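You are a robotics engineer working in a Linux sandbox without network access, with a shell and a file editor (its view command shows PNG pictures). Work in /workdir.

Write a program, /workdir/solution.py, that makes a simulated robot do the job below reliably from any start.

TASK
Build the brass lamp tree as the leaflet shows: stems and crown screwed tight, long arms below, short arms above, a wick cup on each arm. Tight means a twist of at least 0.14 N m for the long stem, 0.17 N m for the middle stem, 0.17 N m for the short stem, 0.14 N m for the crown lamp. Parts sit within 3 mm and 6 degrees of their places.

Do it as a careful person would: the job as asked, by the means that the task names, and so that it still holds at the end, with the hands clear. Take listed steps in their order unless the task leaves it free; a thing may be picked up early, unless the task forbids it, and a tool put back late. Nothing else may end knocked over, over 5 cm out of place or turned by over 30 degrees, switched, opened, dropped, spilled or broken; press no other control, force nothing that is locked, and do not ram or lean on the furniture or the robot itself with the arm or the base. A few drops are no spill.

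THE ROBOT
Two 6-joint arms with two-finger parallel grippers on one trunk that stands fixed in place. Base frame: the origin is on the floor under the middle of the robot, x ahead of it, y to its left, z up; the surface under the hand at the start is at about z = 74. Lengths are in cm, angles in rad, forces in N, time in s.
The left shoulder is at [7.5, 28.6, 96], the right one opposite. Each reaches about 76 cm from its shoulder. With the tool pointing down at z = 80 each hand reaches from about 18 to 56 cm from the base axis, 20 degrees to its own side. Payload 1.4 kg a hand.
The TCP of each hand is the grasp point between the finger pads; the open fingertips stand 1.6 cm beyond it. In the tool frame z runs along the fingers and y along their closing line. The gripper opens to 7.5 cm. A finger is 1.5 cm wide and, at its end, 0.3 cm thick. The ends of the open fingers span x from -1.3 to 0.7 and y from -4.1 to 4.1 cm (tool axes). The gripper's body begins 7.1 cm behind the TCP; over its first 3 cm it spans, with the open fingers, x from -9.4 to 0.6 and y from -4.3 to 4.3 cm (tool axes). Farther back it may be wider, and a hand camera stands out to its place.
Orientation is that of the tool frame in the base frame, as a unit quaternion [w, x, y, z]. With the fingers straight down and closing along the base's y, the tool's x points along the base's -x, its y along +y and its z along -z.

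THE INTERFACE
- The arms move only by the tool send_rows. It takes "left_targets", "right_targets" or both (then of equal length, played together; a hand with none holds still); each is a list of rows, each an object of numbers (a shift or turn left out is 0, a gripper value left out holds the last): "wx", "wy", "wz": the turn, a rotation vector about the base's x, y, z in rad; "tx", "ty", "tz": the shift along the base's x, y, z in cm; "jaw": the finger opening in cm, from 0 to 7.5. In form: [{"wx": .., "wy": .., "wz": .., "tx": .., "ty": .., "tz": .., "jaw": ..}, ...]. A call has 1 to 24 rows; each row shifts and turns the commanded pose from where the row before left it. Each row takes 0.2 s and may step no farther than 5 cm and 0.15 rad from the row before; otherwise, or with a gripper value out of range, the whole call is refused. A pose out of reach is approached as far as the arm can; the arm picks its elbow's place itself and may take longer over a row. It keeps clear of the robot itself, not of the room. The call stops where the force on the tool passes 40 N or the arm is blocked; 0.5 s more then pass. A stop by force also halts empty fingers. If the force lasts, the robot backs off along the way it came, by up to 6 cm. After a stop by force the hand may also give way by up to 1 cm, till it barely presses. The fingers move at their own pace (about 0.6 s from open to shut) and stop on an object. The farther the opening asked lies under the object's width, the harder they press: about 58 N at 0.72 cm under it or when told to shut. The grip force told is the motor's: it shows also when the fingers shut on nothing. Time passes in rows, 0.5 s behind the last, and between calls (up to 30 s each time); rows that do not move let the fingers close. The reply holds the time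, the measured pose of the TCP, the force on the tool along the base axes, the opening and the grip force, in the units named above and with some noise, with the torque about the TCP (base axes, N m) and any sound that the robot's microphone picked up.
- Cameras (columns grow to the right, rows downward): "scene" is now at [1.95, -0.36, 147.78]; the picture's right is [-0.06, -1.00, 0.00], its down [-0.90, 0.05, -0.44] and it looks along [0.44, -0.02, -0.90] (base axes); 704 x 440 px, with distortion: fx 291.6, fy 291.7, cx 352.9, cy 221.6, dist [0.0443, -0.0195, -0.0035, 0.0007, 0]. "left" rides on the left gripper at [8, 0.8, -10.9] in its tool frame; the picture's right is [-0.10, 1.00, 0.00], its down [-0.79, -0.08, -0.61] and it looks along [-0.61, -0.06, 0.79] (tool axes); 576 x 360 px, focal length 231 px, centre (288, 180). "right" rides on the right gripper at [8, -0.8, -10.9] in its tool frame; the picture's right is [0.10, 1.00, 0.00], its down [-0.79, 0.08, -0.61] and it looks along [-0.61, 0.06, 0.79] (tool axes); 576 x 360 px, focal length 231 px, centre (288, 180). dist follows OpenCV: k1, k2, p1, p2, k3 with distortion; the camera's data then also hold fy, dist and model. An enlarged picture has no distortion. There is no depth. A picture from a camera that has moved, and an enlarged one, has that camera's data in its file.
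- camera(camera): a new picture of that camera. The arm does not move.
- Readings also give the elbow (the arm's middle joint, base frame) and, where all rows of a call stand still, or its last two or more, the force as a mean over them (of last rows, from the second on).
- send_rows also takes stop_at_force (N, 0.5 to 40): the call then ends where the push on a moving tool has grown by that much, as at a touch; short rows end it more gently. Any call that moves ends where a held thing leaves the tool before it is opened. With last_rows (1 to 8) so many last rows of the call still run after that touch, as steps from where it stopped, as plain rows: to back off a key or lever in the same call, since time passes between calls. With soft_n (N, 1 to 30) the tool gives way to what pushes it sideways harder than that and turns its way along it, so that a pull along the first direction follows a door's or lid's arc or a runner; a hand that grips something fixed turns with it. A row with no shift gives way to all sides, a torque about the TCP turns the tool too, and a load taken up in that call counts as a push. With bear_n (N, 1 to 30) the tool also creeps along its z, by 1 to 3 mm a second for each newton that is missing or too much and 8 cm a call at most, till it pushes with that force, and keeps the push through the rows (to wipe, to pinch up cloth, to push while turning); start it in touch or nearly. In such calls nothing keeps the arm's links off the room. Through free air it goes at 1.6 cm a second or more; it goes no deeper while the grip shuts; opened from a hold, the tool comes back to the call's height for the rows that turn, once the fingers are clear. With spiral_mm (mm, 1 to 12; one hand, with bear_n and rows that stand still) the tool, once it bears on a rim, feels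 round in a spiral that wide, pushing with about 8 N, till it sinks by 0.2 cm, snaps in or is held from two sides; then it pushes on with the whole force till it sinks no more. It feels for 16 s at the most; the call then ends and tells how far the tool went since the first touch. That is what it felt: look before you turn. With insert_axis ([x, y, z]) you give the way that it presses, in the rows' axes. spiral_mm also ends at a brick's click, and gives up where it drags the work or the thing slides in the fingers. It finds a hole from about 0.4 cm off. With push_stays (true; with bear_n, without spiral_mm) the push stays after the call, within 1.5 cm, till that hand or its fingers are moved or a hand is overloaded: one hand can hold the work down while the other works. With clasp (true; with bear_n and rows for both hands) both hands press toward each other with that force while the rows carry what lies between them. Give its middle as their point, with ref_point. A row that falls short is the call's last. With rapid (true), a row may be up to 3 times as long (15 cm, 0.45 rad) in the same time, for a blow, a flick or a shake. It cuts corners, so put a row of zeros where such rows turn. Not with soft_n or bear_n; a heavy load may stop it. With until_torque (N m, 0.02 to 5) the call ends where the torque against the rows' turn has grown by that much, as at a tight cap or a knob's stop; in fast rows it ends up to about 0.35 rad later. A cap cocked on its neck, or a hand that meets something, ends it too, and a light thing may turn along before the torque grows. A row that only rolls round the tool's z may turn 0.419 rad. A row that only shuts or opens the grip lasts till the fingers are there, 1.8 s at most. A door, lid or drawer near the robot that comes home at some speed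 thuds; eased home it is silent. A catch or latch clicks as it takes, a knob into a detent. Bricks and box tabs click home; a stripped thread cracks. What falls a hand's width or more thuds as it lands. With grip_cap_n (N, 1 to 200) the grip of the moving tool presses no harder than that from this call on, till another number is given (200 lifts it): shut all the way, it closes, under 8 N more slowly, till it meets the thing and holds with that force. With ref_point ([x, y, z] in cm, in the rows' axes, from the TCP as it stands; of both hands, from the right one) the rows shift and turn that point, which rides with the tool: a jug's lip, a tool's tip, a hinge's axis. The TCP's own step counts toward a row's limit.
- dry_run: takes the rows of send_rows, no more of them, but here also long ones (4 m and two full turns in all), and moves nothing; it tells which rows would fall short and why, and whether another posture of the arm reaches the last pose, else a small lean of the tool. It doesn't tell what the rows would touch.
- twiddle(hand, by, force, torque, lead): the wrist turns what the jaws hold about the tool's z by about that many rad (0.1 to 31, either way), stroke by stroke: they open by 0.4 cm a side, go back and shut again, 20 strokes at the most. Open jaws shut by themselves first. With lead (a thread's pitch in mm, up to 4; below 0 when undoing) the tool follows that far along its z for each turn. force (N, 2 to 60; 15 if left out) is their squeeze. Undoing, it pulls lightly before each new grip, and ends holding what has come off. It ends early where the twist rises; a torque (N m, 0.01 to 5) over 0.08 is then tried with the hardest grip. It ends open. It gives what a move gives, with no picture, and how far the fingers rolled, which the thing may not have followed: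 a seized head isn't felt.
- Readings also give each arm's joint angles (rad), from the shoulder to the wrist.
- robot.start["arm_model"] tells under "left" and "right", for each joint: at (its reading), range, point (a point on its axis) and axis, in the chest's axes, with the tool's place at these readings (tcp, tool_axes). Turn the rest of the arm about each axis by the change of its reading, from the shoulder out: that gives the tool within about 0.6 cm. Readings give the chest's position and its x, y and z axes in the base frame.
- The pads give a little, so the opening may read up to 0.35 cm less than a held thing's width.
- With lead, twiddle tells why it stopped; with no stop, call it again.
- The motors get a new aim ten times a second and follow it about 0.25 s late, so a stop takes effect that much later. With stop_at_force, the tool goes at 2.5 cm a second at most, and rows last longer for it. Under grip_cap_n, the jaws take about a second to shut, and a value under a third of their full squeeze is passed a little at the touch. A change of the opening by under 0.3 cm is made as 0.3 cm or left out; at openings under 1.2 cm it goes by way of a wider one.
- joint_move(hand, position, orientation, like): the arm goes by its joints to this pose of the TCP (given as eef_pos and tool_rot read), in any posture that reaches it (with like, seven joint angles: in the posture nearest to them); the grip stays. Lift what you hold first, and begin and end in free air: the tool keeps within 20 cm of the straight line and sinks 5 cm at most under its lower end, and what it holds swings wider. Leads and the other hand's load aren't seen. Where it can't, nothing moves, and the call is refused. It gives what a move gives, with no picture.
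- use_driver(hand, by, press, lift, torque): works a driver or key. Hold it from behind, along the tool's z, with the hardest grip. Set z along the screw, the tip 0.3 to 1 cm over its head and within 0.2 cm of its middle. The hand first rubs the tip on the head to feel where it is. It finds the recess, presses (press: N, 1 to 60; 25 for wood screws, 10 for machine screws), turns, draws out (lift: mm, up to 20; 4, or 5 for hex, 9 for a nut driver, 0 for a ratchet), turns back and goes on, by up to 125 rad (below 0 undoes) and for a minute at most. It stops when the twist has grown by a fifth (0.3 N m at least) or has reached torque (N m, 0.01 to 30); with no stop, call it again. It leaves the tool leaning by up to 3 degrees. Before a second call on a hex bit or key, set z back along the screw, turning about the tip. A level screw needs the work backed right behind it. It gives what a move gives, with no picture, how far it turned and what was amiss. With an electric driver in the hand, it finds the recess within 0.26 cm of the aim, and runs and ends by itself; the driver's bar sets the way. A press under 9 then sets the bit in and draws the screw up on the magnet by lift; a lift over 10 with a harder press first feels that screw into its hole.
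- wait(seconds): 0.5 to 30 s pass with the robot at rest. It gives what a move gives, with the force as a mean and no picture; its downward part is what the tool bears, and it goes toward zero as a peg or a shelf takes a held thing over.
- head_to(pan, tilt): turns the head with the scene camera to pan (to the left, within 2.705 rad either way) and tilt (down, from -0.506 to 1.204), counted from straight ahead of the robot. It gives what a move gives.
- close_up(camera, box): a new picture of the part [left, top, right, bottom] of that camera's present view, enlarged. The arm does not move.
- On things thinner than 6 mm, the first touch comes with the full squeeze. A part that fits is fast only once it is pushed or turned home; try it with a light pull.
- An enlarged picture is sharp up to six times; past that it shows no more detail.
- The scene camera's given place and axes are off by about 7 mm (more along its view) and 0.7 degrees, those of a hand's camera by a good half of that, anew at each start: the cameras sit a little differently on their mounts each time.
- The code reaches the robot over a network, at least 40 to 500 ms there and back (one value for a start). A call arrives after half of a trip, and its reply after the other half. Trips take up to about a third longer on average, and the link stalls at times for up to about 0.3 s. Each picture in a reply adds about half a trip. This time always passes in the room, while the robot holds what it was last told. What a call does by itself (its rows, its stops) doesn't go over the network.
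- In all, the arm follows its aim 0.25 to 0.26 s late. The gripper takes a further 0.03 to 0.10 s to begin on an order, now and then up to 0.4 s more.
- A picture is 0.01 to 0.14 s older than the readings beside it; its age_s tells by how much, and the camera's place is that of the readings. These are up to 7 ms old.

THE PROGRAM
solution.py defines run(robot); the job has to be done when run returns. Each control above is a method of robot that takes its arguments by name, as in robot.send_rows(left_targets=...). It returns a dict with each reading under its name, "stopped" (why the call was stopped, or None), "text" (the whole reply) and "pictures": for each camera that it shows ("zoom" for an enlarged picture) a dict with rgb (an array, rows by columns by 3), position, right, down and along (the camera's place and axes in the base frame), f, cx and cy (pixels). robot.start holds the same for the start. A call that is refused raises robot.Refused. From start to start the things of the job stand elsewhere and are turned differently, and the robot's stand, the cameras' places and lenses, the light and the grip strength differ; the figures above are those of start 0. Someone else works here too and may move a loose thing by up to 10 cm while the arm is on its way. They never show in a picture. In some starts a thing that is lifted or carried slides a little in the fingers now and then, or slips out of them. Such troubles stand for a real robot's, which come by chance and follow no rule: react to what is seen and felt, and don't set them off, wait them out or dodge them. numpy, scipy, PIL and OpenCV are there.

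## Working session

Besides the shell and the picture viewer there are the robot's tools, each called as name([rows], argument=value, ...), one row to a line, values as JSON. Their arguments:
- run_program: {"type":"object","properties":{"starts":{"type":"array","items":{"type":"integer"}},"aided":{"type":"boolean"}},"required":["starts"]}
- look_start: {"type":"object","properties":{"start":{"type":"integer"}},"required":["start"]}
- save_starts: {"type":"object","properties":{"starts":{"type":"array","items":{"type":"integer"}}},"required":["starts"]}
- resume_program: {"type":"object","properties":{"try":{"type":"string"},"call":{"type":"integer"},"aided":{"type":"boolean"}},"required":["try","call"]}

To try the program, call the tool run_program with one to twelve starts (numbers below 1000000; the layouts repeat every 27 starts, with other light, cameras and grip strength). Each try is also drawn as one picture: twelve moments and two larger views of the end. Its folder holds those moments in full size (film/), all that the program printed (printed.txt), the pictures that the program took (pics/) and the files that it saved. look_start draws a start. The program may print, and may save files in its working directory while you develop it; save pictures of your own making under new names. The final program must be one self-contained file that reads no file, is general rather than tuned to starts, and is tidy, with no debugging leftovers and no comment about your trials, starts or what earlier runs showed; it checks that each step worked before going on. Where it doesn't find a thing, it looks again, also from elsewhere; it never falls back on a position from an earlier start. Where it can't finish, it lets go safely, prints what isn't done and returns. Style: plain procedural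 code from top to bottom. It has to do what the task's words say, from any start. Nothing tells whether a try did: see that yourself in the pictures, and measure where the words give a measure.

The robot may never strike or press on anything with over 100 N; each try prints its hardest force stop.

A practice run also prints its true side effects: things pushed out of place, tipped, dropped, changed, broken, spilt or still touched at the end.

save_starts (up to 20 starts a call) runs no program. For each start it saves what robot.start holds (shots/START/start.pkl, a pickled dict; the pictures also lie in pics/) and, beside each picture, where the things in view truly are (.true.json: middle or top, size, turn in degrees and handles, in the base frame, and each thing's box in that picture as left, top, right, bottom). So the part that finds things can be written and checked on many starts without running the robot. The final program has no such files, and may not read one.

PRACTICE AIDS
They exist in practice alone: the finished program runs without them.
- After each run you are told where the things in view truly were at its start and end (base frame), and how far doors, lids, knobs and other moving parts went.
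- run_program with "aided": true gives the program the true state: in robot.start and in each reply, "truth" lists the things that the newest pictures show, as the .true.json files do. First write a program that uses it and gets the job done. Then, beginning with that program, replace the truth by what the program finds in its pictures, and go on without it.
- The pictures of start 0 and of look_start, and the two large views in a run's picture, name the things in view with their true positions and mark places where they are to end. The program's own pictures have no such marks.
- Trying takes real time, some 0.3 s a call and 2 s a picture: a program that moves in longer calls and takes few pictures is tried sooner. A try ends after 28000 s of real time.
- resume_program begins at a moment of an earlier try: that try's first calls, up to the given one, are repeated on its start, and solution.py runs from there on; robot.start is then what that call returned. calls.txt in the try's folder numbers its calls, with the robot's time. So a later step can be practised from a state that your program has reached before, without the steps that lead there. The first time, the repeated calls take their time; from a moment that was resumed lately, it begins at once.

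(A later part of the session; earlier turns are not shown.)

```bash
cd /workdir && cat tools/lg.sh && HIDE='refit|home' bash tools/lg.sh 026_start10 | head -230
```

```text
# bash tools/lg.sh RUN [from to] : short log
awk -v a=${2:-0} -v b=${3:-99999} '{n=substr($1,2)+0} (n>=a&&n<=b)||$1!~/^\[/' /workdir/runs/$1*/log.txt | grep -v "${HIDE:-  refit\|  home\|  watch\|CREEP\|stroke 0 8\|SAVED}" | sed 's/tcp \[[^]]*\] //; s/ M \[[^]]*\]//; s/  */ /g; s/np.float64//g; s/array//g' | cut -c1-${W:-200}
[520 0s] SAVED w520
[520 0s] PICK the long arm right [ 46.6 -24.4 74.9] up -0.09 w 0.91 lean 6 cost 3.16
[522 988s] refit long arm 0.75 [-1. 1.9 -0.7] [16. 24. 8.]
[523 990s] home 1 [-2.2 2.5 -8.4] -> [0.3 0.5 0.6] [-1. 0. 4.]
[524 990s] refit long arm 0.74 [-0.1 -1.1 -0.4] [-4. -1. -3.]
[525 992s] home 0 [-0.1 0.4 0.3] -> [-0.1 0.4 0.3] [3. 4. 0.]
[526 993s] jaw 0.7
[527 996s] home 0 [ 1.2 -0.1 0.8] -> [ 1.2 -0.1 0.8] [ 0. -6. 0.]
[528 996s] refit long arm 0.70 [0.1 0.5 0.6] [15. 7. 17.]
[528 996s] SET DOWN [ 35.4 -21.1 74.3] up 0.00
[530 1000s] refit long arm 0.70 [-0.2 0.2 0.7] [11. -6. 4.]
[532 1005s] home 1 [-2.5 0.7 -2.6] -> [-0.7 0.4 -0.7] [-0. 5. -5.]
[536 1010s] refit long arm 0.79 [ 0.8 -0.7 -1. ] [ 1. -6. -0.]
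[536 1010s] PICK the long arm right [ 39.2 -21.8 74.5] up -0.00 w 0.59 lean 55 cost 1.48
[538 1015s] refit long arm 0.85 [-1.7 -0.6 0.9] [-1. 18. -0.]
[539 1017s] home 1 [-0.9 1. -9.7] -> [0.5 0.1 0.4] [ 2. 0. -0.]
[540 1017s] refit long arm 0.89 [0.8 0.2 0.5] [ 3. -3. -3.]
[542 1020s] home 1 [3. 0.4 1.7] -> [-1.3 -0.2 0.5] [ 0. 4. -4.]
[543 1022s] jaw 0.45
[544 1024s] home 0 [ 1.6 -0.6 0. ] -> [ 1.6 -0.6 0. ] [ -2. -10. -1.]
[545 1024s] refit long arm 0.79 [-0.7 0.1 -1. ] [ 8. 13. 3.]
[545 1024s] INSERT long arm lean 34
[547 1030s] refit right 0.87 [ 2.6 -0.6 1.2] [-1. -3. -1.]
[547 1030s] refit long arm 0.68 [-0. -0.3 0.6] [ 9. 12. -2.]
[548 1030s] refit cam scene 0.00 [0. 0. 0.] [0. 0. 0.]
[549 1030s] refit cam left 0.76 [ 0.1 0.8 -2.5] [-2. -4. 5.]
[549 1030s] watch 2 0.79 [0.68 0.5 ] [116. 110.] [ 0.1 0.5 -1.1]
[550 1033s] home 1 [-0.1 -0.8 -3.7] -> [ 0.5 -1.5 1.8] [-7. -2. 4.]
[555 1041s] home 5 [ 0.9 0.3 -1.6] -> [-0.3 0.2 -0.7] [ 9. -6. 8.]
[556 1041s] refit right 0.82 [-1.3 0.8 -0.3] [1. 1. 0.]
[556 1041s] refit long arm 0.70 [ 0.7 0.1 -1. ] [-14. 1. -12.]
[557 1041s] refit cam scene 0.00 [0. 0. 0.] [0. 0. 0.]
[558 1041s] refit cam left 0.77 [ 0.1 0.7 -2.3] [-1. -3. 3.]
[558 1041s] watch 2 0.81 [0.71 0.72] [131. 130.] [-0.6 -0.1 -1. ]
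[559 1044s] home 1 [ 1.1 0.6 -0.5] -> [0.2 0.2 0.4] [-0. 5. -0.]
[560 1044s] refit right 0.85 [-0.2 -0. -0.7] [-2. 2. 0.]
[560 1044s] refit long arm 0.65 [ 0.1 0.1 -0.2] [-10. 1. -6.]
[560 1044s] refit long arm 0.61 [-2.9 -0.1 -1.6] [ 10. -169. -4.]
[560 1044s] refit long arm 0.41 [ 3.4 0.5 -0.7] [ 9. 148. 33.]
[560 1044s] refit long arm 0.33 [0. 0. 0.] [0. 0. 0.]
[560 1044s] refit long arm 0.31 [0. 0. 0.] [0. 0. 0.]
[560 1044s] refit long arm 0.17 [0. 0. 0.] [0. 0. 0.]
[560 1044s] refit long arm 0.33 [0. 0. 0.] [0. 0. 0.]
[560 1044s] refit long arm 0.16 [0. 0. 0.] [0. 0. 0.]
[560 1044s] refit long arm 0.21 [0. 0. 0.] [0. 0. 0.]
[560 1044s] refit long arm 0.09 [0. 0. 0.] [0. 0. 0.]
[560 1044s] refit long arm 0.14 [0. 0. 0.] [0. 0. 0.]
[560 1044s] refit long arm 0.14 [0. 0. 0.] [0. 0. 0.]
[560 1044s] refit long arm 0.11 [0. 0. 0.] [0. 0. 0.]
[561 1044s] refit cam scene 0.96 [-0.9 -0.4 -0.4] [-0. 1. -0.]
[562 1044s] refit cam left 0.80 [ 1.7 1.6 -3.3] [-5. -3. -1.]
[562 1044s] watch 3 0.81 [0.64 0. 0.75] [132. 0. 125.] [-0.2 0. -0.6]
[562 1044s] over [1.3 0.3 4.1] [22. -9. 1.] jaw 0.45 F [1.4, 6.7, -1.2]
[563 1050s] down [-1.3 0.9 -6.9] [-8. 3. 3.] jaw 0.45 F [-0.3, -3.4, 0.9]
[564 1052s] pushed [ -1.2 -0.5 -19.8] [-2. -5. -2.] jaw 0.45 F [-1.3, 1.4, 3.1]
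[567 1056s] refit right 0.89 [-0.9 0.5 0.1] [-2. -1. 0.]
[567 1056s] refit long arm 0.84 [ 1.2 0.1 -1.5] [12. 31. 1.]
[568 1056s] refit cam scene 0.00 [0. 0. 0.] [0. 0. 0.]
[569 1056s] refit cam left 0.73 [ 2.3 0.7 -2.3] [-2. -3. -2.]
[569 1056s] watch 2 0.83 [0.79 0.69] [140. 182.] [0.5 0.2 1.1]
[569 1056s] SEAT long arm [ 0.4 -0.2 -2.9] [10. -4. 0.]
[569 1056s] SAVED w569
[569 1056s] PICK the long arm right [ 37.8 -48.2 75.4] up 0.99 w 0.50 lean 14 cost 0.02
[572 1067s] refit long arm 0.84 [-0.3 0.2 -0.3] [ 1. 2. -4.]
[573 1069s] home 1 [-0. 1.3 -8.1] -> [-2.1 0.6 0.5] [4. 6. 2.]
[574 1069s] refit long arm 0.85 [ 0.5 1.5 -0.2] [ 1. -1. 4.]
[577 1074s] home 2 [ 1.4 0.5 -1.3] -> [ 0.5 1. -0.7] [4. 3. 5.]
[578 1075s] jaw 0.45
[579 1078s] home 0 [ 0.9 -1.3 2.3] -> [ 0.9 -1.3 2.3] [-2. -4. -1.]
[580 1078s] refit long arm 0.92 [-0.8 0.1 -0.1] [17. 5. 2.]
[580 1078s] INSERT long arm lean 8
[582 1082s] refit right 0.86 [ 0.9 -1.5 -1.6] [ 2. -1. -7.]
[582 1082s] refit long arm 0.00 [0. 0. 0.] [0. 0. 0.]
[582 1082s] refit long arm 0.00 [0. 0. 0.] [0. 0. 0.]
[582 1082s] refit long arm 0.00 [0. 0. 0.] [0. 0. 0.]
[582 1082s] refit long arm 0.00 [0. 0. 0.] [0. 0. 0.]
[582 1082s] refit long arm 0.00 [0. 0. 0.] [0. 0. 0.]
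[582 1082s] refit long arm 0.00 [0. 0. 0.] [0. 0. 0.]
[582 1082s] refit long arm 0.00 [0. 0. 0.] [0. 0. 0.]
[582 1082s] refit long arm 0.00 [0. 0. 0.] [0. 0. 0.]
[582 1082s] refit long arm 0.00 [0. 0. 0.] [0. 0. 0.]
[582 1082s] refit long arm 0.00 [0. 0. 0.] [0. 0. 0.]
[582 1082s] refit long arm 0.00 [0. 0. 0.] [0. 0. 0.]
[582 1082s] refit long arm 0.36 [-1.8 0.9 0.8] [-123. 191. -42.]
[582 1082s] refit long arm 0.00 [0. 0. 0.] [0. 0. 0.]
[583 1082s] refit cam scene 0.87 [-0.2 -2.3 -0.9] [3. 1. 1.]
[584 1082s] refit cam left 0.80 [ 1.5 -1. -1.3] [3. 2. 1.]
[584 1082s] watch 3 0.86 [0. 0. 0.83] [ 0. 0. 308.] [-0.2 0. 1. ]
[585 1086s] home 1 [-1.9 -0.2 -7.5] -> [-1.8 -0.2 1.2] [-2. 2. 3.]
[588 1090s] home 3 [-0.5 0.7 -2.3] -> [-0.1 -0.1 0.2] [-7. -7. 1.]
[589 1090s] refit right 0.86 [-0. 0.1 1. ] [ 1. 0. -2.]
[589 1090s] refit long arm 0.00 [0. 0. 0.] [0. 0. 0.]
[589 1090s] refit long arm 0.00 [0. 0. 0.] [0. 0. 0.]
[589 1090s] refit long arm 0.00 [0. 0. 0.] [0. 0. 0.]
[589 1090s] refit long arm 0.00 [0. 0. 0.] [0. 0. 0.]
[589 1090s] refit long arm 0.00 [0. 0. 0.] [0. 0. 0.]
[589 1090s] refit long arm 0.00 [0. 0. 0.] [0. 0. 0.]
[589 1090s] refit long arm 0.00 [0. 0. 0.] [0. 0. 0.]
[589 1090s] refit long arm 0.00 [0. 0. 0.] [0. 0. 0.]
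[589 1090s] refit long arm 0.00 [0. 0. 0.] [0. 0. 0.]
[589 1090s] refit long arm 0.00 [0. 0. 0.] [0. 0. 0.]
[589 1090s] refit long arm 0.00 [0. 0. 0.] [0. 0. 0.]
[589 1090s] refit long arm 0.37 [-1.1 0.8 1. ] [-107. 103. -28.]
[589 1090s] refit long arm 0.00 [0. 0. 0.] [0. 0. 0.]
[590 1090s] refit cam scene 0.88 [-0.2 -1.8 -0.9] [3. 2. 2.]
[591 1090s] refit cam left 0.85 [ 1. -0.1 -1.5] [ 2. -1. 0.]
[591 1090s] watch 3 0.86 [0.96 0. 0.83] [ 6. 0. 308.] [-0. -0.1 0.1]
[591 1090s] over [1.4 1.4 6.5] [ 20. -12. 2.] jaw 0.45 F [-2.5, -1.4, 0.7]
[592 1095s] down [-0.5 -1.4 -8.9] [-5. 23. 0.] jaw 0.45 F [-3.4, -3.1, 0.1]
[593 1097s] pushed [ 0.4 0.1 -17.4] [ 4. -6. -7.] jaw 0.45 F [6.8, 2.7, 1.4]
[596 1101s] refit right 0.88 [ 0.2 0.8 -1.4] [2. 1. 0.]
[596 1101s] refit long arm 0.86 [ 0.1 0.3 -1.6] [25. -0. -4.]
[597 1101s] refit cam scene 0.88 [-0.5 -1.7 -1.1] [3. 1. 2.]
[598 1101s] refit cam left 0.67 [ 1.1 -0.4 -0.3] [5. 1. 1.]
[598 1101s] watch 3 0.86 [0.86 0. 0.85] [134. 0. 313.] [0.2 0.1 1.9]
[598 1101s] SEAT long arm [-0.1 0.3 0. ] [ -7. 37. -13.]
[598 1101s] SAVED w598
[598 1101s] PICK the long arm right [ 47.1 -42.1 75.8] up 0.97 w 0.50 lean 61 cost 0.49
[600 1108s] CREEP right [-0.3 -0. 0.5]
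[600 1108s] refit long arm 0.83 [-0.6 -0.6 -0.4] [ 15. -28. 10.]
[602 1112s] home 2 [ 2.5 -1.7 -7.2] -> [ 0.6 -0.7 0.7] [-8. 1. -2.]
[603 1112s] refit long arm 0.80 [ 1.3 0.2 -0.3] [ 5. 17. 2.]
[606 1117s] home 2 [-3.2 2. -3.6] -> [ 0.7 -0.6 0.5] [ -3. -11. -3.]
[607 1118s] jaw 0.4
[608 1121s] home 0 [-2.2 0.5 -2.3] -> [-2.2 0.5 -2.3] [ 2. 7. -1.]
[609 1121s] refit long arm 0.73 [-1.5 0. 0.4] [ 7. -15. -2.]
[609 1121s] INSERT long arm lean 46
[611 1125s] refit right 0.86 [ 0.2 -0.7 -1.1] [-3. 5. -9.]
[611 1125s] refit long arm 0.76 [-0.4 0. 1. ] [ 3. 3. -2.]
[612 1125s] refit cam scene 0.85 [ 0.3 -0.6 -1.6] [ 3. 2. -3.]
[613 1125s] refit cam left 0.84 [ 0.8 -0.1 -1.5] [ 2. -3. -0.]
[613 1125s] watch 3 0.84 [0.76 0.71 0. ] [156. 90. 0.] [-0.3 0.1 0.1]
[615 1130s] home 2 [ -4.7 0.5 -11.9] -> [0.5 1.2 1.1] [ 6. -4. 4.]
[622 1140s] home 7 [ 2.2 2. -2.4] -> [-0.8 1.9 0.8] [-3. -5. 4.]
[623 1140s] CREEP right [-0.4 0.7 0.1]
[623 1140s] refit right 0.85 [-2.6 1. 0.5] [-0. 1. 1.]
[623 1140s] refit long arm 0.77 [-0.3 0.2 -0. ] [-3. -3. -1.]
[624 1140s] refit cam scene 0.84 [-0. -1.3 -2. ] [ 4. 2. -2.]
[625 1140s] refit cam left 0.84 [-0.3 0.1 -1. ] [ 3. -3. 2.]
[625 1140s] watch 3 0.84 [0.77 0.72 0. ] [156. 110. 0.] [-0.3 -0.2 0.1]
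[628 1147s] home 3 [ 1.9 1. -0. ] -> [-0.4 0.2 -0.1] [-1. 2. 7.]
[629 1147s] refit right 0.85 [ 1.7 -1.3 0. ] [-2. -1. -1.]
[629 1147s] refit long arm 0.76 [-0.3 0.1 0.1] [-3. -3. 2.]
[630 1147s] refit cam scene 0.83 [ 0.5 -1.4 -1.7] [ 3. 1. -1.]
[631 1147s] refit cam left 0.83 [ 0.8 -0.3 -1. ] [ 3. -3. 1.]
[631 1147s] watch 3 0.83 [0.77 0.72 0. ] [155. 93. 0.] [ 0.1 0.2 -0.2]
[638 1159s] home 7 [-1.9 1.1 0. ] -> [-1.1 0.5 0.3] [-4. 1. 0.]
[638 1159s] over [-0.7 2.8 5.2] [ 12. -20. -0.] jaw 0.40 F [-2.9, -4.1, 1.0]
[639 1162s] down [-0.7 1.3 -0.3] [17. 7. 0.] jaw 0.40 F [-9.0, -9.6, 6.8]
[641 1165s] home 1 [-0.8 -0.1 0. ] -> [-0.2 0.1 -0.1] [-1. -9. 8.]
[642 1165s] refit right 0.85 [ 0.7 -0.6 -0.3] [-2. -2. -1.]
[642 1165s] refit long arm 0.74 [-0.2 0. 0.1] [ 1. -3. -1.]
[643 1165s] refit cam scene 0.85 [ 0.2 -0.8 -1.9] [ 3. 2. -1.]
[644 1165s] refit cam left 0.84 [-0. 0.3 -1.2] [ 2. -3. 2.]
[644 1165s] watch 3 0.84 [0.75 0.71 0. ] [156. 101. 0.] [-0. -0. -0.1]
[651 1178s] home 7 [-1.2 0.6 0. ] -> [-0.6 0.4 0.8] [-4. -2. 3.]
[652 1178s] refit right 0.86 [-0.4 -0.1 0.3] [-2. -1. 0.]
[652 1178s] refit long arm 0.73 [-0.1 0.2 -0.1] [-5. -2. 4.]
[653 1178s] refit cam scene 0.84 [-0. -0.6 -1.6] [ 4. 2. -2.]
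[654 1178s] refit cam left 0.84 [-0.1 0.5 -1.2] [ 2. -3. 2.]
[654 1178s] watch 3 0.84 [0.76 0.72 0. ] [155. 107. 0.] [-0.3 -0.3 0.1]
[661 1190s] home 7 [-0.4 0.9 0.3] -> [-0.4 0.7 0.3] [-5. 7. -2.]
[661 1190s] over [-0. 1.5 3.3] [ 10. -19. 2.] jaw 0.40 F [-0.2, -3.1, -0.6]
[662 1193s] down [-0. -1. -6.2] [10. 20. -2.] jaw 0.40 F [-1.3, -4.4, 0.8]
[663 1195s] pushed [ 0. -1.1 -17.6] [ 8. 26. -10.] jaw 0.40 F [1.3, -10.6, 11.6]
[666 1199s] refit right 0.84 [-1.2 2.1 -0.8] [2. 2. 2.]
[666 1199s] refit long arm 0.76 [ 0. 0. -6.6] [-55. 58. 6.]
[667 1199s] refit cam scene 0.76 [ 0.5 -0.5 -2. ] [ 4. 2. -3.]
[668 1199s] refit cam left 0.83 [ 0. 0.4 -1. ] [ 3. -3. 2.]
[668 1199s] watch 3 0.84 [0.81 0.74 0. ] [156. 150. 0.] [ 0.1 -0.2 6.4]
[668 1199s] SEAT long arm [ 0. -0.5 -0.5] [30. 26. -1.]
[668 1199s] SAVED w668
[668 1199s] PICK the long arm right [ 63.8 -24.1 75.4] up 0.99 w 0.50 lean 19 cost 1.37
[670 1206s] refit long arm 0.88 [-1.2 -0.6 -0.3] [ 6. 14. -5.]
[672 1209s] home 2 [-2. -2.7 -2.9] -> [ 0.2 -1.2 2.4] [-6. 3. -0.]
[673 1209s] refit long arm 0.86 [ 0.7 -0.3 -0.2] [ 2. -2. -1.]
[678 1217s] home 4 [-4.8 -0.7 0.7] -> [ 0.2 -0.2 -0.7] [4. 2. 2.]
[679 1219s] jaw 0.45
[680 1221s] home 0 [-3.9 -0.8 -4.7] -> [-3.9 -0.8 -4.7] [-2. 11. -0.]
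[681 1221s] refit long arm 0.87 [ 0.7 -0. -4.8] [-15. 51. -1.]
[681 1221s] SET DOWN [ 37. -45.3 75.8] up 0.99
[683 1226s] refit long arm 0.79 [ 1.4 -0.2 -3.7] [-4. 20. -1.]
[684 1228s] home 0 [-2.5 -1.5 -2.2] -> [-2.5 -1.5 -2.2] [-9. 1. 1.]
[688 1234s] CREEP right [0.2 0.4 0.4]
[688 1234s] refit long arm 0.88 [7.2 2. 0.2] [-8. 5. -5.]
[688 1234s] PICK the long arm right [ 41.5 -44. 75.4] up 0.99 w 0.50 lean 23 cost 0.05
[690 1237s] CREEP right [ 0.6 0. -0.3]
[690 1237s] refit long arm 0.83 [-2.1 1.9 -0.3] [1. 8. 2.]
[691 1239s] home 1 [-2.2 2.7 -9.2] -> [-0.5 2.4 0.6] [-1. 6. 3.]
[692 1239s] refit long arm 0.83 [-0.6 -0. -0.2] [1. 3. 1.]
[695 1244s] home 2 [-1.3 -1.1 -0.9] -> [-0.3 -0.3 -0. ] [-2. 1. 4.]
[696 1245s] jaw 0.45
[697 1248s] home 0 [ 0.5 -0.8 1.5] -> [ 0.5 -0.8 1.5] [ -3. -10. -3.]
[698 1248s] refit long arm 0.91 [ 0.7 0.4 -0.1] [-16. 8. -10.]
[698 1248s] INSERT long arm lean 16
[700 1257s] STOPPED send_rows stopped in row 6 (right hand): the held thing left the tool; the commanded pose is now the measured one
[700 1257s] TROUBLE the right arm was stopped: stopped in row 6 (right hand): the held thing left the tool; the commanded pose is now the measured one
[700 1257s] SAVED t700
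[718 1269s] refit foot 0.86 [ 1.6 -1. 0. ] [-0. 0. 0.]
[718 1269s] refit foot 0.86 [ 1.6 -1. 0. ] [-0. 0. 0.]
[718 1269s] FOOT [0.86 0.86] [ 1.6 -1. -0.1]
[721 1279s] refit foot 0.83 [ 0. -0. -0.] [-0. -0. 0.]
[721 1279s] refit foot 0.83 [ 0. -0. -0.] [-0. -0. 0.]
[721 1279s] FOOT [0.83 0.83] [ 0. -0. 0.]
[721 1279s] refit cam scene 0.83 [ 0.9 -1.1 -0.4] [ 2. 1. -0.]
[721 1279s] refit cam right 0.82 [ 1.8 -0.2 -0.7] [-1. -6. -1.]
[721 1279s] arms [0.87]
[722 1279s] HUB four-slot hub yaw 82.7 [('four-s', 127.0)]
[723 1279s] HUB three-slot hub yaw 119.9 [('three-', 29.0)]
[736 1286s] SURVEY ['long arm'] [('long arm', ([ 40., -43., 75.]), (0.87))] [[82. 47. 75.]]
[738 1296s] closer long arm [ 40. -43. 74.6] 0.86 [0.71 0.75] [290. 339.]
[738 1296s] closer long arm [ 40. -43. 74.6] 0.87 [0.72 0.75] [290. 339.]
[738 1296s] SAVED w738
[738 1296s] PICK the long arm right [ 40. -43. 74.6] up -0.00 w 0.59 lean 24 cost 2.34
[740 1302s] refit long arm 0.75 [-0.1 1. -0.5] [-27. -13. -9.]
[741 1304s] home 1 [ 1. 0.5 -10.6] -> [0.1 1.8 3.7] [ 7. -2. 6.]
[742 1304s] refit long arm 0.75 [1.1 0. 1. ] [ 3. -12. -0.]
[744 1308s] home 1 [ 0.3 0.1 -2. ] -> [ 0.3 -0.8 -0. ] [ 2. -2. -0.]
[745 1310s] jaw 0.45
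[746 1312s] home 0 [ 0.4 -0.3 -0.5] -> [ 0.4 -0.3 -0.5] [-2. -3. -1.]
[747 1312s] refit long arm 0.81 [-0.6 0.1 0.9] [ 9. -17. -2.]
[748 1318s] INSERT long arm lean 69
[749 1324s] NOPATH 1
[752 1332s] CREEP right [ 0.4 0.7 -0.1]
[752 1332s] refit right 0.71 [ 1.5 0.9 -0.5] [-3. 5. -1.]
[752 1332s] refit long arm 0.85 [-1.9 -0.5 6.1] [-54. -38. -20.]
[753 1332s] refit cam scene 0.72 [ 1.4 -1.2 -1.6] [2. 1. 1.]
[753 1332s] watch 2 0.77 [0.83 0.58] [255. 192.] [-0.3 0.2 0. ]
[754 1335s] home 1 [-1.5 -6.4 -8.9] -> [ 1.3 -0. -1.4] [-17. -8. -1.]
[761 1345s] home 7 [ 2.6 1.1 -4.9] -> [ 0.6 -0.4 -0.5] [-4. -3. -5.]
```

View /workdir/runs/026_start10/film.png

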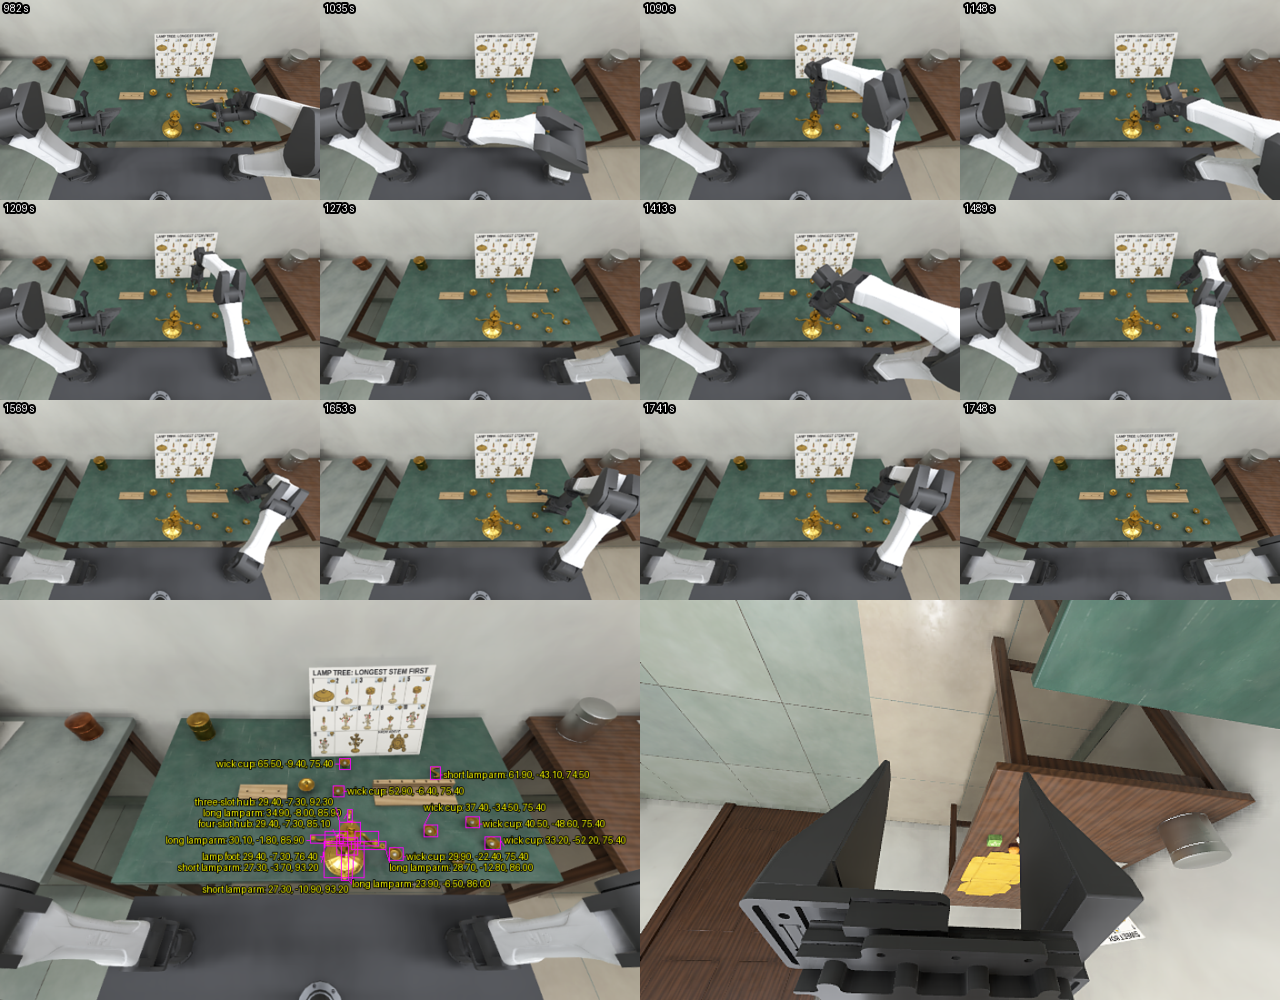

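```bash
cd /workdir && W=150 bash tools/lg.sh 026_start10 748 | head -150
```

```text
[748 1318s] INSERT long arm lean 69
[749 1324s] NOPATH 1
[769 1354s] over [-1.2 -1.3 6.2] [ 18. -18. 5.] jaw 0.45 F [0.1, 0.8, -0.9]
[770 1357s] down [ 0.5 -0.8 -5.6] [-2. 8. 9.] jaw 0.45 F [-0.9, -1.6, 1.8]
[771 1359s] pushed [ 1.1 -3. -18.9] [11. -8. 5.] jaw 0.45 F [0.0, -2.7, 5.2]
[775 1363s] SEAT long arm [ 0.1 -0.2 -0.2] [-21. 14. -35.]
[775 1363s] PICK the short arm right [ 61.5 -19.2 75.3] up 0.96 w 0.50 lean 33 cost 0.23
[785 1383s] jaw 0.45
[788 1391s] INSERT short arm lean 17
[806 1413s] over [-0.4 0. 5.7] [ 16. -17. 2.] jaw 0.45 F [0.8, 0.4, -1.3]
[807 1416s] down [-0.4 0.2 -9. ] [-15. 18. 3.] jaw 0.45 F [-3.2, -1.1, -1.8]
[808 1418s] pushed [ -0.9 -0.8 -17.3] [ 7. -8. 2.] jaw 0.45 F [4.3, 2.3, 4.7]
[813 1422s] SEAT short arm [0.2 0.2 0.2] [ 1. 43. -2.]
[813 1422s] PICK the short arm right [ 62.5 -33.9 75.2] up 0.95 w 0.50 lean 25 cost 0.45
[822 1439s] jaw 0.45
[824 1441s] INSERT short arm lean 8
[843 1467s] over [ 0.5 -0.5 6.1] [ 8. -17. 1.] jaw 0.45 F [0.8, 1.4, 0.8]
[844 1470s] down [ 0.2 0.7 -6.5] [-22. 10. 3.] jaw 0.45 F [-1.7, -2.1, 0.4]
[845 1472s] pushed [ -0.1 -0.4 -17.5] [ 7. -7. -1.] jaw 0.45 F [2.3, 5.2, 4.2]
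[850 1477s] SEAT short arm [-0.2 0.3 0.2] [ 1. 42. -3.]
[850 1477s] PICK the short arm right [ 62.3 -43.4 75.2] up 0.96 w 0.59 lean 12 cost 1.21
[864 1502s] jaw 0.0
[864 1502s] TROUBLE the fingers missed the short arm
[883 1520s] FOOT [0.82 0.82] [ 1.7 -0.2 -0.1]
[886 1531s] FOOT [0.8 0.8] [-0. 0. 0.]
[886 1531s] arms [0.85]
[887 1531s] HUB four-slot hub yaw 83.2 [('four-s', 128.0)]
[887 1531s] arms [0.82]
[888 1531s] HUB three-slot hub yaw 120.3 [('three-', 30.0)]
[901 1539s] SURVEY ['short arm'] [('short arm', ([ 62., -43., 75.]), (0.82))] [[82. 47. 75.]]
[904 1552s] closer short arm [ 62.4 -42.6 74.1] 0.83 [0.74 0. ] [308. 0.]
[904 1552s] closer short arm [ 62.4 -42.6 74.1] 0.82 [0.73 0. ] [306. 0.]
[904 1552s] PICK the cup right [ 57.6 -53.6 75.5] up 1.00 w 3.90 lean 27 cost 1.14
[914 1574s] jaw 3.7
[916 1576s] SET DOWN [ 42. -43.3 74. ] up 1.00
[925 1593s] PICK the cup right [ 41.7 -43.3 75.6] up 1.00 w 3.90 lean 1 cost 1.02
[934 1608s] jaw 3.55
[936 1610s] SET DOWN [ 41. -46.8 74. ] up 1.00
[944 1626s] PICK the cup right [ 41. -46.9 75.5] up 1.00 w 3.90 lean 2 cost 1.03
[951 1639s] jaw 3.7
[953 1641s] SET DOWN [ 42.8 -41.5 74. ] up 1.00
[961 1655s] PICK the cup right [ 42.9 -41.5 75.5] up 1.00 w 3.90 lean 2 cost 1.01
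[970 1670s] jaw 3.55
[972 1672s] SET DOWN [ 41.5 -47.1 74. ] up 1.00
[979 1685s] PICK the cup right [ 41.7 -47.1 75.5] up 1.00 w 3.90 lean 4 cost 1.02
[986 1700s] jaw 3.55
[988 1702s] SET DOWN [ 42.6 -45.6 74. ] up 1.00
[995 1712s] PICK the cup right [ 42.7 -45.6 75.5] up 1.00 w 3.90 lean 4 cost 1.01
[1001 1722s] jaw 3.55
[1003 1725s] SET DOWN [ 40.9 -48.6 74. ] up 1.00
[1010 1736s] TROUBLE the short arm does not come to hand
[1016 1748s] cpu 41
```

```bash
cd /workdir && cat src/70_plan.py src/75_setup.py
```

```text
# ---------------------------------------------------------------- planning grasps and paths
# A grasp is the tool's pose in a thing's frame. Costs count a further pick and set-down as 1.

STAND_OFF, STROKE_STEP = 3.8, 0.05
BODY = {"T": np.eye(4), "shape": make_shape([block((-10, 16.3), (-43, 43), (60, 88), 20), block((-10, 7), (-10, 10), (60, 160), 20)])}
HOLDS = {"long stem": {6.17: 0.1, 3.2: 0, 8.2: 0.7}, "middle stem": {5.17: 0.1, 2.85: 0, 7.2: 0.7},
         "short stem": {3.37: 0, 4.3: 0.7}, "four-slot hub": {1.2: 0}, "three-slot hub": {1.2: 0},
         "crown": {2.8: 0}, "cup": {2.59: 0}, "foot": {3.75: 0}}
ARM_HOLDS = {"long arm": ((0.7, 0.95), (1.3, 1.15), (1.9, 1.2), (2.6, 1.0), (3.5, 0.45)),
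             "short arm": ((0.6, 1.0), (1.2, 1.28), (1.7, 1.1), (2.3, 0.6))}


def grasps_round(holds, shallowest):
    """Poses of the tool that have these holds somewhere on the pads, mostly near the tips."""
    deeper = np.maximum(RANDOM.uniform(-0.3, 0.8, len(holds)), 0)
    return holds @ shift(RANDOM.uniform(-0.3, 0.3, len(holds)) + 0.4 * deeper, 0, deeper - shallowest)


def sound_grasps(shape, grasps, reach, costs, slack=0.3):
    """Centres grasps on what lies within reach between the pads; nothing wider by slack may lie at their edges."""
    x, y, z = np.moveaxis(apply(inverse(grasps), surface(shape)).astype(np.float32), -1, 0)
    inside = np.minimum(np.minimum(0.62 - x, 1.55 - z), 0.76 * (x + 1.9 - 0.85 * z))
    one, two = (np.where((inside > 0.22) & (abs(y) < reach), side * y, -9).max(1) for side in (1, -1))
    beyond = np.maximum(y - one[:, None], -y - two[:, None])
    grazed = np.any((inside > -0.15) & (beyond > slack) & (beyond < 1.4), 1)
    sound = ~grazed & (one + two > 0.45) & (one + two < 5.9) & (z.min(1) > -6.3)
    return (grasps @ shift(0, (one - two) / 2, 0))[sound], (one + two)[sound], (costs + 0 * one)[sound]


def pin_grasps(kind, count):
    """Slanting grasps of an arm's pin with just a corner of the pads, so that they will do while it lies flat."""
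    flips, leans = RANDOM.choice((-1, 1), (2, count)), RANDOM.uniform(0.6, 1.2, count)
    corner = shift(flips[0] * RANDOM.uniform(0.38, 0.5, count), 0, RANDOM.uniform(1.5, 2, count))
    return (shift(ARM_REACH[kind], 0, 0) @ turn(2, flips[1] * np.pi / 2) @ corner @ turn(1, np.pi - flips[0] * leans)
            @ shift(0.55 * flips[0], 0, -1.52))


def edge_grasps(kind, count):
    """Grasps that come at an arm's face and close on its edges."""
    spots, sides = np.split(RANDOM.choice(SHAPES[kind]["solids"][0]["edges"], count)[:, :6], 2, 1)
    along = RANDOM.normal(0, 0.15, count) + np.pi * np.arange(count) - np.arctan2(sides[:, 2], sides[:, 0])
    return grasps_round(pose(at=spots * [1, 0, 1]) @ turn(1, along) @ turn(0, RANDOM.choice((-1, 1), count) * np.pi / 2)
                        @ turn(1, RANDOM.normal(0, 0.35, count)), 1.5)


def grasps_of(kind):
    """Many grasps of a kind, their widths and costs. An arm is held by its faces, or else by its pin or its edges."""
    shape, count = SHAPES[kind], 400
    if "grasps" not in shape:
        all_round, flips = turn(1, np.linspace(0, 2 * np.pi, count)), turn(2, np.pi * np.arange(count))
        families = [(grasps_round(shift(x, 0, z) @ flips @ all_round, 1.2), 0.3, 0.15 * max(x - 2, 0))
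                    for x, z in ARM_HOLDS.get(kind, ())]
        for _ in range(3 * (kind in ARM_HOLDS)):
            pin = shift(ARM_REACH[kind], 0, 1.5) @ turn(2, np.arange(count)) @ turn(1, RANDOM.uniform(1.9, 4.4, count))
            families += [(pin_grasps(kind, count), 0.4, 0.4), (grasps_round(pin, 1.3), 0.4, 0.5)]
            families += [(edge_grasps(kind, count), reach, 0.6, 0.13) for reach in (1.1, 1.2, 1.7, 9)]
        for z, cost in list(HOLDS.get(kind, {}).items()) * 3:
            radius, askew = norm(skin(shape)[abs(skin(shape)[:, 2] - z) < 0.3, :2]).max(), RANDOM.uniform(-0.7, 0.7, count)
            families.append((grasps_round(shift(0, 0, z) @ all_round, 1.2), radius + 0.1, cost))
            if kind != "foot":
                families.append((grasps_round(shift(0, 0, z) @ turn(0, askew) @ all_round, 1.2), radius + 0.5,
                                 cost + 0.1 + 2 * abs(askew), 0.3 if "stem" in kind else 0.05))
        shape["grasps"] = [np.concatenate(column) for column in zip(*(sound_grasps(shape, *f) for f in families))]
    return shape["grasps"]


def grasps_for(thing, count=2500):
    """Some grasps of a thing as it lies, their widths and costs. The fingers had best close along a level line."""
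    chosen = RANDOM.integers(len(grasps_of(thing["kind"])[0]), size=count)
    grasps, widths, costs = (column[chosen] for column in grasps_of(thing["kind"]))
    if thing["kind"] in ARM_HOLDS:
        return grasps, widths, costs
    spins = turn(2, np.arange(0, 2 * np.pi, 0.01))
    spins = RANDOM.choice(spins[abs((placed(thing) @ spins)[:, 2, 1]) < RANDOM.uniform(0.2, 0.6, len(spins))], count)
    return spins @ grasps, widths, costs


def obstacles(world, but=None):
    return without(world["boards"] + world["loose"] + world["tree"] + world["fixtures"] + [BODY], but)


def gaps(balls, frames, limit, floor=TABLE):
    """For each set of balls, its least gap to the table and the frames, up to a limit."""
    centres, radii = balls[..., :3].reshape(-1, 3), 1.1 * balls[..., 3].ravel()
    bottoms = centres[:, 2] - radii
    gap = np.minimum(bottoms - floor, limit)
    for frame in frames:
        T, box = placed(frame), frame["shape"]["box"]
        centre, half = apply(T, box.mean(0)), abs(T[:3, :3]) @ (box[1] - box[0]) / 2 + limit
        i = np.flatnonzero(bottoms < centre[2] + half[2])
        for axis in (1, 0):
            i = i[abs(centres[i, axis] - centre[axis]) < half[axis] + radii[i]]
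        if len(i):
            gap[i] = np.minimum(gap[i], shape_distance(frame["shape"], apply(inverse(T), centres[i])) - radii[i])
    return gap.reshape(balls.shape[:-1]).min(-1)


def body_balls(hand, q, jaw):
    return np.concatenate([carry_balls(forward(hand["base"], q), gripper_balls(jaw)), arm_balls(hand["base"], q)], -2)


def reach_costs(hand, T):
    """How awkward it is for the arm to come down to each tool pose; infinite if it can't."""
    q = joints_for(hand["base"], T)
    above_table = np.all(T[:, 2, :3] @ OUTMOST[:, :3].T + T[:, 2, 3:] > TABLE + 1.1 * OUTMOST[:, 3], 1)
    room = joint_room(hand, q) * above_table
    i = np.flatnonzero(room > 0.04)
    room[i] = np.minimum(room[i], joint_room(hand, joints_for(hand["base"], moved(T[i], STAND_OFF * UP))))
    cost = 2 * np.maximum(0.2 - room, 0) + 0.15 * np.maximum(1.3 - q[:, 2], 0) + 0.2 * (1 + T[:, 2, 2])
    return np.where(room > 0.04, cost + 0.6 * np.maximum(abs(T[:, 2, 1]) - 0.15, 0), np.inf)


def tightness(gap):
    return np.where(gap > 0, 0.1 / (abs(gap) + 0.11) - 0.09, np.inf)


def work_costs(hand, T, widths, frames, costs, enough=60):
    """Adds to costs what it takes to grip or let go at each tool pose, the likeliest first, until enough will do."""
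    costs = costs + reach_costs(hand, T)
    order = np.argsort(costs + RANDOM.uniform(0, 0.15, len(T)))[:min(np.isfinite(costs).sum(), 3000)]
    result = np.full(len(T), np.inf)
    for first in range(0, len(order), 150):
        i = order[first:first + 150]
        gap = np.full(len(i), 1.0)
        for height in np.linspace(0, STAND_OFF, 3):
            q = joints_for(hand["base"], moved(T[i], height * UP))
            gap = np.minimum(gap, gaps(body_balls(hand, q, opening_for(widths[i])), frames, 1.0))
            i, gap = i[gap > 0], gap[gap > 0]
            if not len(i):
                break
        result[i] = costs[i] + tightness(gap)
        if np.isfinite(result).sum() >= enough:
            break
    return result


def opening_for(width):
    return np.minimum(width + 1.3, WIDE_OPEN)


def ways_to_take(world, hand, thing, care, also=()):
    """The grasps by which a hand can take a thing where it lies, their widths and costs."""
    found = []
    for count in (3000, 15000) + (40000,) * 5:
        grasps, widths, costs = grasps_for(thing, count)
        T = placed(thing) @ grasps
        costs = (1 + care) * costs + RANDOM.uniform(0, thing["troubles"], count) + 0.3 * np.maximum(-T[:, 2, 0], 0)
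        costs = work_costs(hand, T, widths, obstacles(world, thing) + list(also), costs, 300)
        found.append([column[np.isfinite(costs)] for column in (grasps, widths, costs)])
        out_of_reach = norm((middle(thing) - hand["base"][:3, 3])[:2]) > 78
        if sum(len(f[0]) for f in found) > 15 or out_of_reach or count > 3000 and (also or thing["kind"] in ARM_HOLDS):
            break
    return [np.concatenate(column) for column in zip(*found)]


def plan_carry(world, hand, thing, goals, goal_costs=0.0, care=0):
    """The cheapest way for a hand to take a thing to one of the goals; with care, a firm grasp counts for more."""
    frames, (grasps, widths, taking) = obstacles(world, thing), ways_to_take(world, hand, thing, care)
    if not len(grasps) or not len(goals):
        return {"cost": np.inf}
    g, k = np.divmod(RANDOM.permutation(len(grasps) * len(goals))[:20000], len(goals))
    costs = work_costs(hand, goals[k] @ grasps[g], widths[g], frames, taking[g] + np.broadcast_to(goal_costs, len(goals))[k])
    best = np.argmin(costs)
    return {"cost": costs[best], "hand": hand, "thing": thing, "grasp": grasps[g[best]], "width": widths[g[best]],
            "goal": goals[k[best]], "choice": k[best]}


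def cheapest(plans):
    return min(plans, key=lambda plan: plan["cost"], default={"cost": np.inf})


def plan_path(world, hand, goal, caution):
    """A short path of the joints to a goal that keeps clear of everything, the wider the more caution, or None."""
    frames, start = obstacles(world) + [world["hands"][OTHER[hand["side"]]]], hand["q"]
    load = np.zeros((0, 4))
    if hand["held"]:
        points = apply(hand["held"]["T"], skin(hand["held"]["shape"]))
        load = np.insert(points[::len(points) // 50 + 1], 3, 0.1, 1)

    def gaps_at(q):
        return gaps(np.concatenate([body_balls(hand, q, hand["jaw"]), carry_balls(forward(hand["base"], q), load)], 1), frames, 3)

    def gaps_needed(q):
        from_ends = norm(forward(hand["base"], q)[:, None, :3, 3] - T[:, :3, 3])
        return np.minimum((end_gaps + 0.2 * caution * from_ends).min(1), 0.6 + 2 * caution)

    ends = np.array([start, goal])
    T, end_gaps = forward(hand["base"], ends), gaps_at(ends)
    end_gaps = np.minimum(end_gaps, (0.4 + 0.4 * caution) * end_gaps) - 0.1
    count = int(25 / caution)
    offsets = np.vstack([[4 * UP, 10 * UP], RANDOM.normal((0, 0, 4), (6, 6, 4), (count, 3))])
    beside = [joints_for(hand["base"], moved(T, offset)) for offset in offsets]
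    raised = [ends - [0, up, -inward, 0, 0, 0] for up, inward in ((0.12, 0), (0.3, 0), (0.5, 0.2), (0.7, 0.1), (0.2, -0.4))]
    mixed = np.clip(RANDOM.uniform(0, 1, (3 * count, 1)) + RANDOM.normal(0, 0.25, (3 * count, 6)), 0, 1)
    mixed = start + mixed * (goal - start) + RANDOM.normal(0, 0.12, mixed.shape)
    mixed -= RANDOM.uniform(0, 1, mixed.shape) ** 2 * [0, 0.8, 0.3, 0, 0, 0]
    nodes = np.vstack([*beside, *raised, mixed])
    over_table = forward(hand["base"], nodes)[:, 0, 3] > world["table"][:, 0].min() + 3
    nodes = nodes[(joint_room(hand, nodes) > 0.02) & (over_table | (hand["held"] is None) | (caution < 1))]
    nodes = np.vstack([ends, nodes[gaps_at(nodes) > gaps_needed(nodes) + 0.2]])
    lengths = cdist(nodes * [2, 2, 1.5, 1, 1, 0.7], nodes * [2, 2, 1.5, 1, 1, 0.7]) + 0.25
    checked = set()
    for _ in range(8 * count):
        before, route = dijkstra(lengths, indices=0, return_predecessors=True)[1], [1]
        if before[1] < 0:
            return None
        while route[0]:
            route.insert(0, before[route[0]])
        for a, b in [edge for edge in zip(route, route[1:]) if edge not in checked]:
            q = np.linspace(nodes[a], nodes[b], int(abs(nodes[b] - nodes[a]).max() / 0.04) + 3)
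            if np.any(gaps_at(q) < gaps_needed(q)):
                lengths[a, b] = lengths[b, a] = 0
                lengths[:, [a, b]] *= 1.1
                break
            checked.add((a, b))
        else:
            return list(nodes[route[1:]])
    return None


def rests_of(kind):
    return [turn(1, pitch) @ turn(0, roll) for roll, pitch in np.radians(RESTS[kind])]


def free_spots(world, frames, room):
    """Points of the table, at random, that lie so far from its edge and from the frames."""
    spots = np.c_[RANDOM.uniform((20, -52), (60, 50), (2000, 2)), np.full(2000, TABLE + 1)]
    edge = np.array([cv2.pointPolygonTest(world["table"], spot[:2].tolist(), True) for spot in spots])
    gap = np.min([shape_distance(f["shape"], apply(inverse(placed(f)), spots)) for f in frames], 0)
    return spots[(gap > room) & (edge > room)]


def spare_places(world, thing, attitude):
    """Poses on the table, well away from the tree's site, in which a thing could be set down in that attitude."""
    shape = thing["shape"]
    spots = free_spots(world, obstacles(world, thing), shape["radius"] + 2)
    x, y, _ = spots[norm(spots[:, :2] - world["site"]) > 16][:200].T
    check(len(x), "no room on the table for the " + thing["kind"])
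    offset = np.r_[apply(attitude, shape["middle"])[:2], apply(attitude, skin(shape))[:, 2].min()]
    return shift(x, y, TABLE) @ turn(2, RANDOM.uniform(0, 2 * np.pi, len(x))) @ moved(attitude, -offset)


def plan_move(world, thing, grasps, widths, costs, also=()):
    """The best set-down of a thing that the builder is to take next by one of these grasps, at these costs."""
    builder, goals, later = world["builder"], [], []
    for rest in rests_of(thing["kind"]):
        places = spare_places(world, thing, rest)
        k, g = RANDOM.integers(len(places), size=20000), RANDOM.integers(len(grasps), size=20000)
        taking = work_costs(builder, places[k] @ grasps[g], widths[g], obstacles(world, thing) + list(also), costs[g], 600)
        goals.append(places)
        later.append(RANDOM.uniform(6, 7, len(places)) - 2 * places[:, 2, 2])
        np.minimum.at(later[-1], k, taking)
    goals = np.vstack(goals)
    later = 1 + np.concatenate(later) + 0.02 * abs(norm((goals - builder["base"])[:, :2, 3]) - 38)
    return cheapest(plan_carry(world, hand, thing, goals, later) for hand in world["hands"].values())


def plan_stroke(hand, part):
    """The longest run of tool poses by which a hand, from above, can turn a part clockwise."""
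    grip = apply(placed(part), (0, 0, next(iter(HOLDS[part["kind"]]))))
    x, y, _ = grip - hand["base"][:3, 3]
    angles, best = np.arctan2(y, x) + np.arange(2.3, -2.3, -STROKE_STEP), []
    for lean in (0, 0.1, 0.2, 0.3):
        T = shift(*grip) @ turn(2, angles) @ turn(1, np.pi - lean) @ shift(0, 0, -0.4)
        able = joint_room(hand, joints_for(hand["base"], moved(T, 0.5 * UP))) > 0.07
        run = max(np.split(np.arange(len(T)), np.flatnonzero(~able)), key=len)[1:]
        best = T[run] if len(run) > len(best) + 4 else best
    check(len(best) > 20, "the hand can't turn the " + part["kind"])
    return best


# ---------------------------------------------------------------- getting about

def travel(world, hand, q, jaw=None):
    """Takes an arm to these joint angles round everything in its way; the other arm makes room if need be."""
    jaw = hand["jaw"] if jaw is None else jaw
    if abs(q - hand["q"]).max() < 0.05 and abs(jaw - hand["jaw"]) < 0.3:
        return
    other, path = world["hands"][OTHER[hand["side"]]], None
    if gaps(body_balls(hand, q, jaw), [other], 6, floor=0) > 5:
        path = plan_path(world, hand, q, 1)
    if not path and abs(q - PARKED[hand["side"]]).max() > 0:
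        travel(world, other, PARKED[other["side"]])
    for caution in (1, 0.6, 0.3, 0.15):
        path = path or plan_path(world, hand, q, caution)
        if not path: say('NOPATH', caution)  # DEV
    check(path, "no free way for the " + hand["side"] + " arm")
    hand.update(bias=hand["bias"] / 3, friction=hand["friction"] / 2)
    follow(hand, path, free=False, after=[jaw] if abs(jaw - hand["jaw"]) > 0.3 else [])


def travel_to(world, hand, T, jaw=None):
    travel(world, hand, joints_for(hand["base"], T), jaw)


def viewpoint(world, hand, target, distance, steepness, heading=None, needed=True):
    """Joint angles at which a hand's camera looks at a point from about that far, that steeply and that way."""
    count = 1500
    headings = RANDOM.uniform(0, 2 * np.pi, count)
    farther, steeper, rolls = RANDOM.normal(0, 0.25, (3, count)) * [[0.6], [1], [3]]
    cameras = (shift(*target) @ turn(2, headings - np.pi / 2) @ turn(0, -np.pi / 2 - steepness - steeper)
               @ shift(0, 0, -distance * (1 + abs(farther))) @ turn(2, rolls) @ turn(0, -0.25))
    q = joints_for(hand["base"], cameras @ inverse(hand["camera"]["T"]))
    costs = abs(farther) + abs(steeper) + 0.1 * abs(rolls) + (0 if heading is None else 0.5 * abs(wrap(headings - heading)))
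    q = q[np.argsort(costs)]
    q = q[joint_room(hand, q) > 0.06][:100]
    q = q[gaps(body_balls(hand, q, WIDE_OPEN), obstacles(world), 4) > 3] if len(q) else q
    check(len(q) or not needed, "the " + hand["side"] + " camera can't get a view")
    return q[0] if len(q) else None


def calibrate(world, view):
    """Lets each hand's camera look at the table from several sides, to learn the errors of the arms and cameras."""
    things = np.array([middle(thing) for thing in world["boards"] + world["loose"]])
    sightings = {side: [] for side in SIDE}
    for side, hand in world["hands"].items():
        for roll, out, across, height in ((0, 36, 20, 96), (1.2, 42, 26, 88), (0, 48, 2, 88), (-1.2, 34, 8, 90), (0, 30, 34, 88),
                                          (0.6, 38, 12, 92), (-0.6, 40, 20, 90), (0, 34, 0, 94)):
            at = np.array([out, across * SIDE[side], height])
            target = things[np.argsort(norm(things - at - [8, 0, 0]))[:5]].mean(0)
            T = shift(*at) @ turn(2, roll * SIDE[side]) @ turn(1, np.pi)
            lean = rotvec(swing((T @ hand["camera"]["T"])[:3, 2], target - (T @ hand["camera"]["T"])[:3, 3]))
            q = joints_for(hand["base"], nudged(T, np.r_[0, 0, 0, 0.5 * lean - [0, 0.01 * (out - 25), 0]]))
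            if len(sightings[side]) < 5 and joint_room(hand, q) > 0.03:
                travel(world, hand, q)
                sightings[side] += filter(None, [sighting(world, hand)])
                learn_errors(hand, [(t["read"], t["T"], t["covariance"]) for t in sightings[side]])
        travel(world, hand, PARKED[side])
        check(len(sightings[side]) >= 2, "the " + side + " camera does not see the parts")
    adjust_all(world, view, sightings["left"] + sightings["right"])
    for side, hand in world["hands"].items():
        learn_errors(hand, [(t["read"], t["T"], t["covariance"]) for t in sightings[side]])


def get_ready(world):
    """Parks the arms, and gets to know the table and the robot's own errors."""
    for side, hand in world["hands"].items():
        if "table" in world:
            travel(world, hand, PARKED[side])
        else:
            follow(hand, [PARKED[side]], free=False, before=[WIDE_OPEN])
            find_mount(world, hand)
    world["robot"].head_to(pan=0, tilt=1.0)
    lens = world["robot"].camera(camera="scene")["pictures"]["scene"]
    axes = Rotation.from_matrix(np.c_[lens["right"], lens["down"], lens["along"]]).as_matrix()
    world.update(scene={"T": pose(axes, lens["position"]), "name": "scene", "lens": lens}, loose=[])
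    view = first_survey(world)
    note_table(world, view)
    calibrate(world, view)
    note_table(world, view)
```

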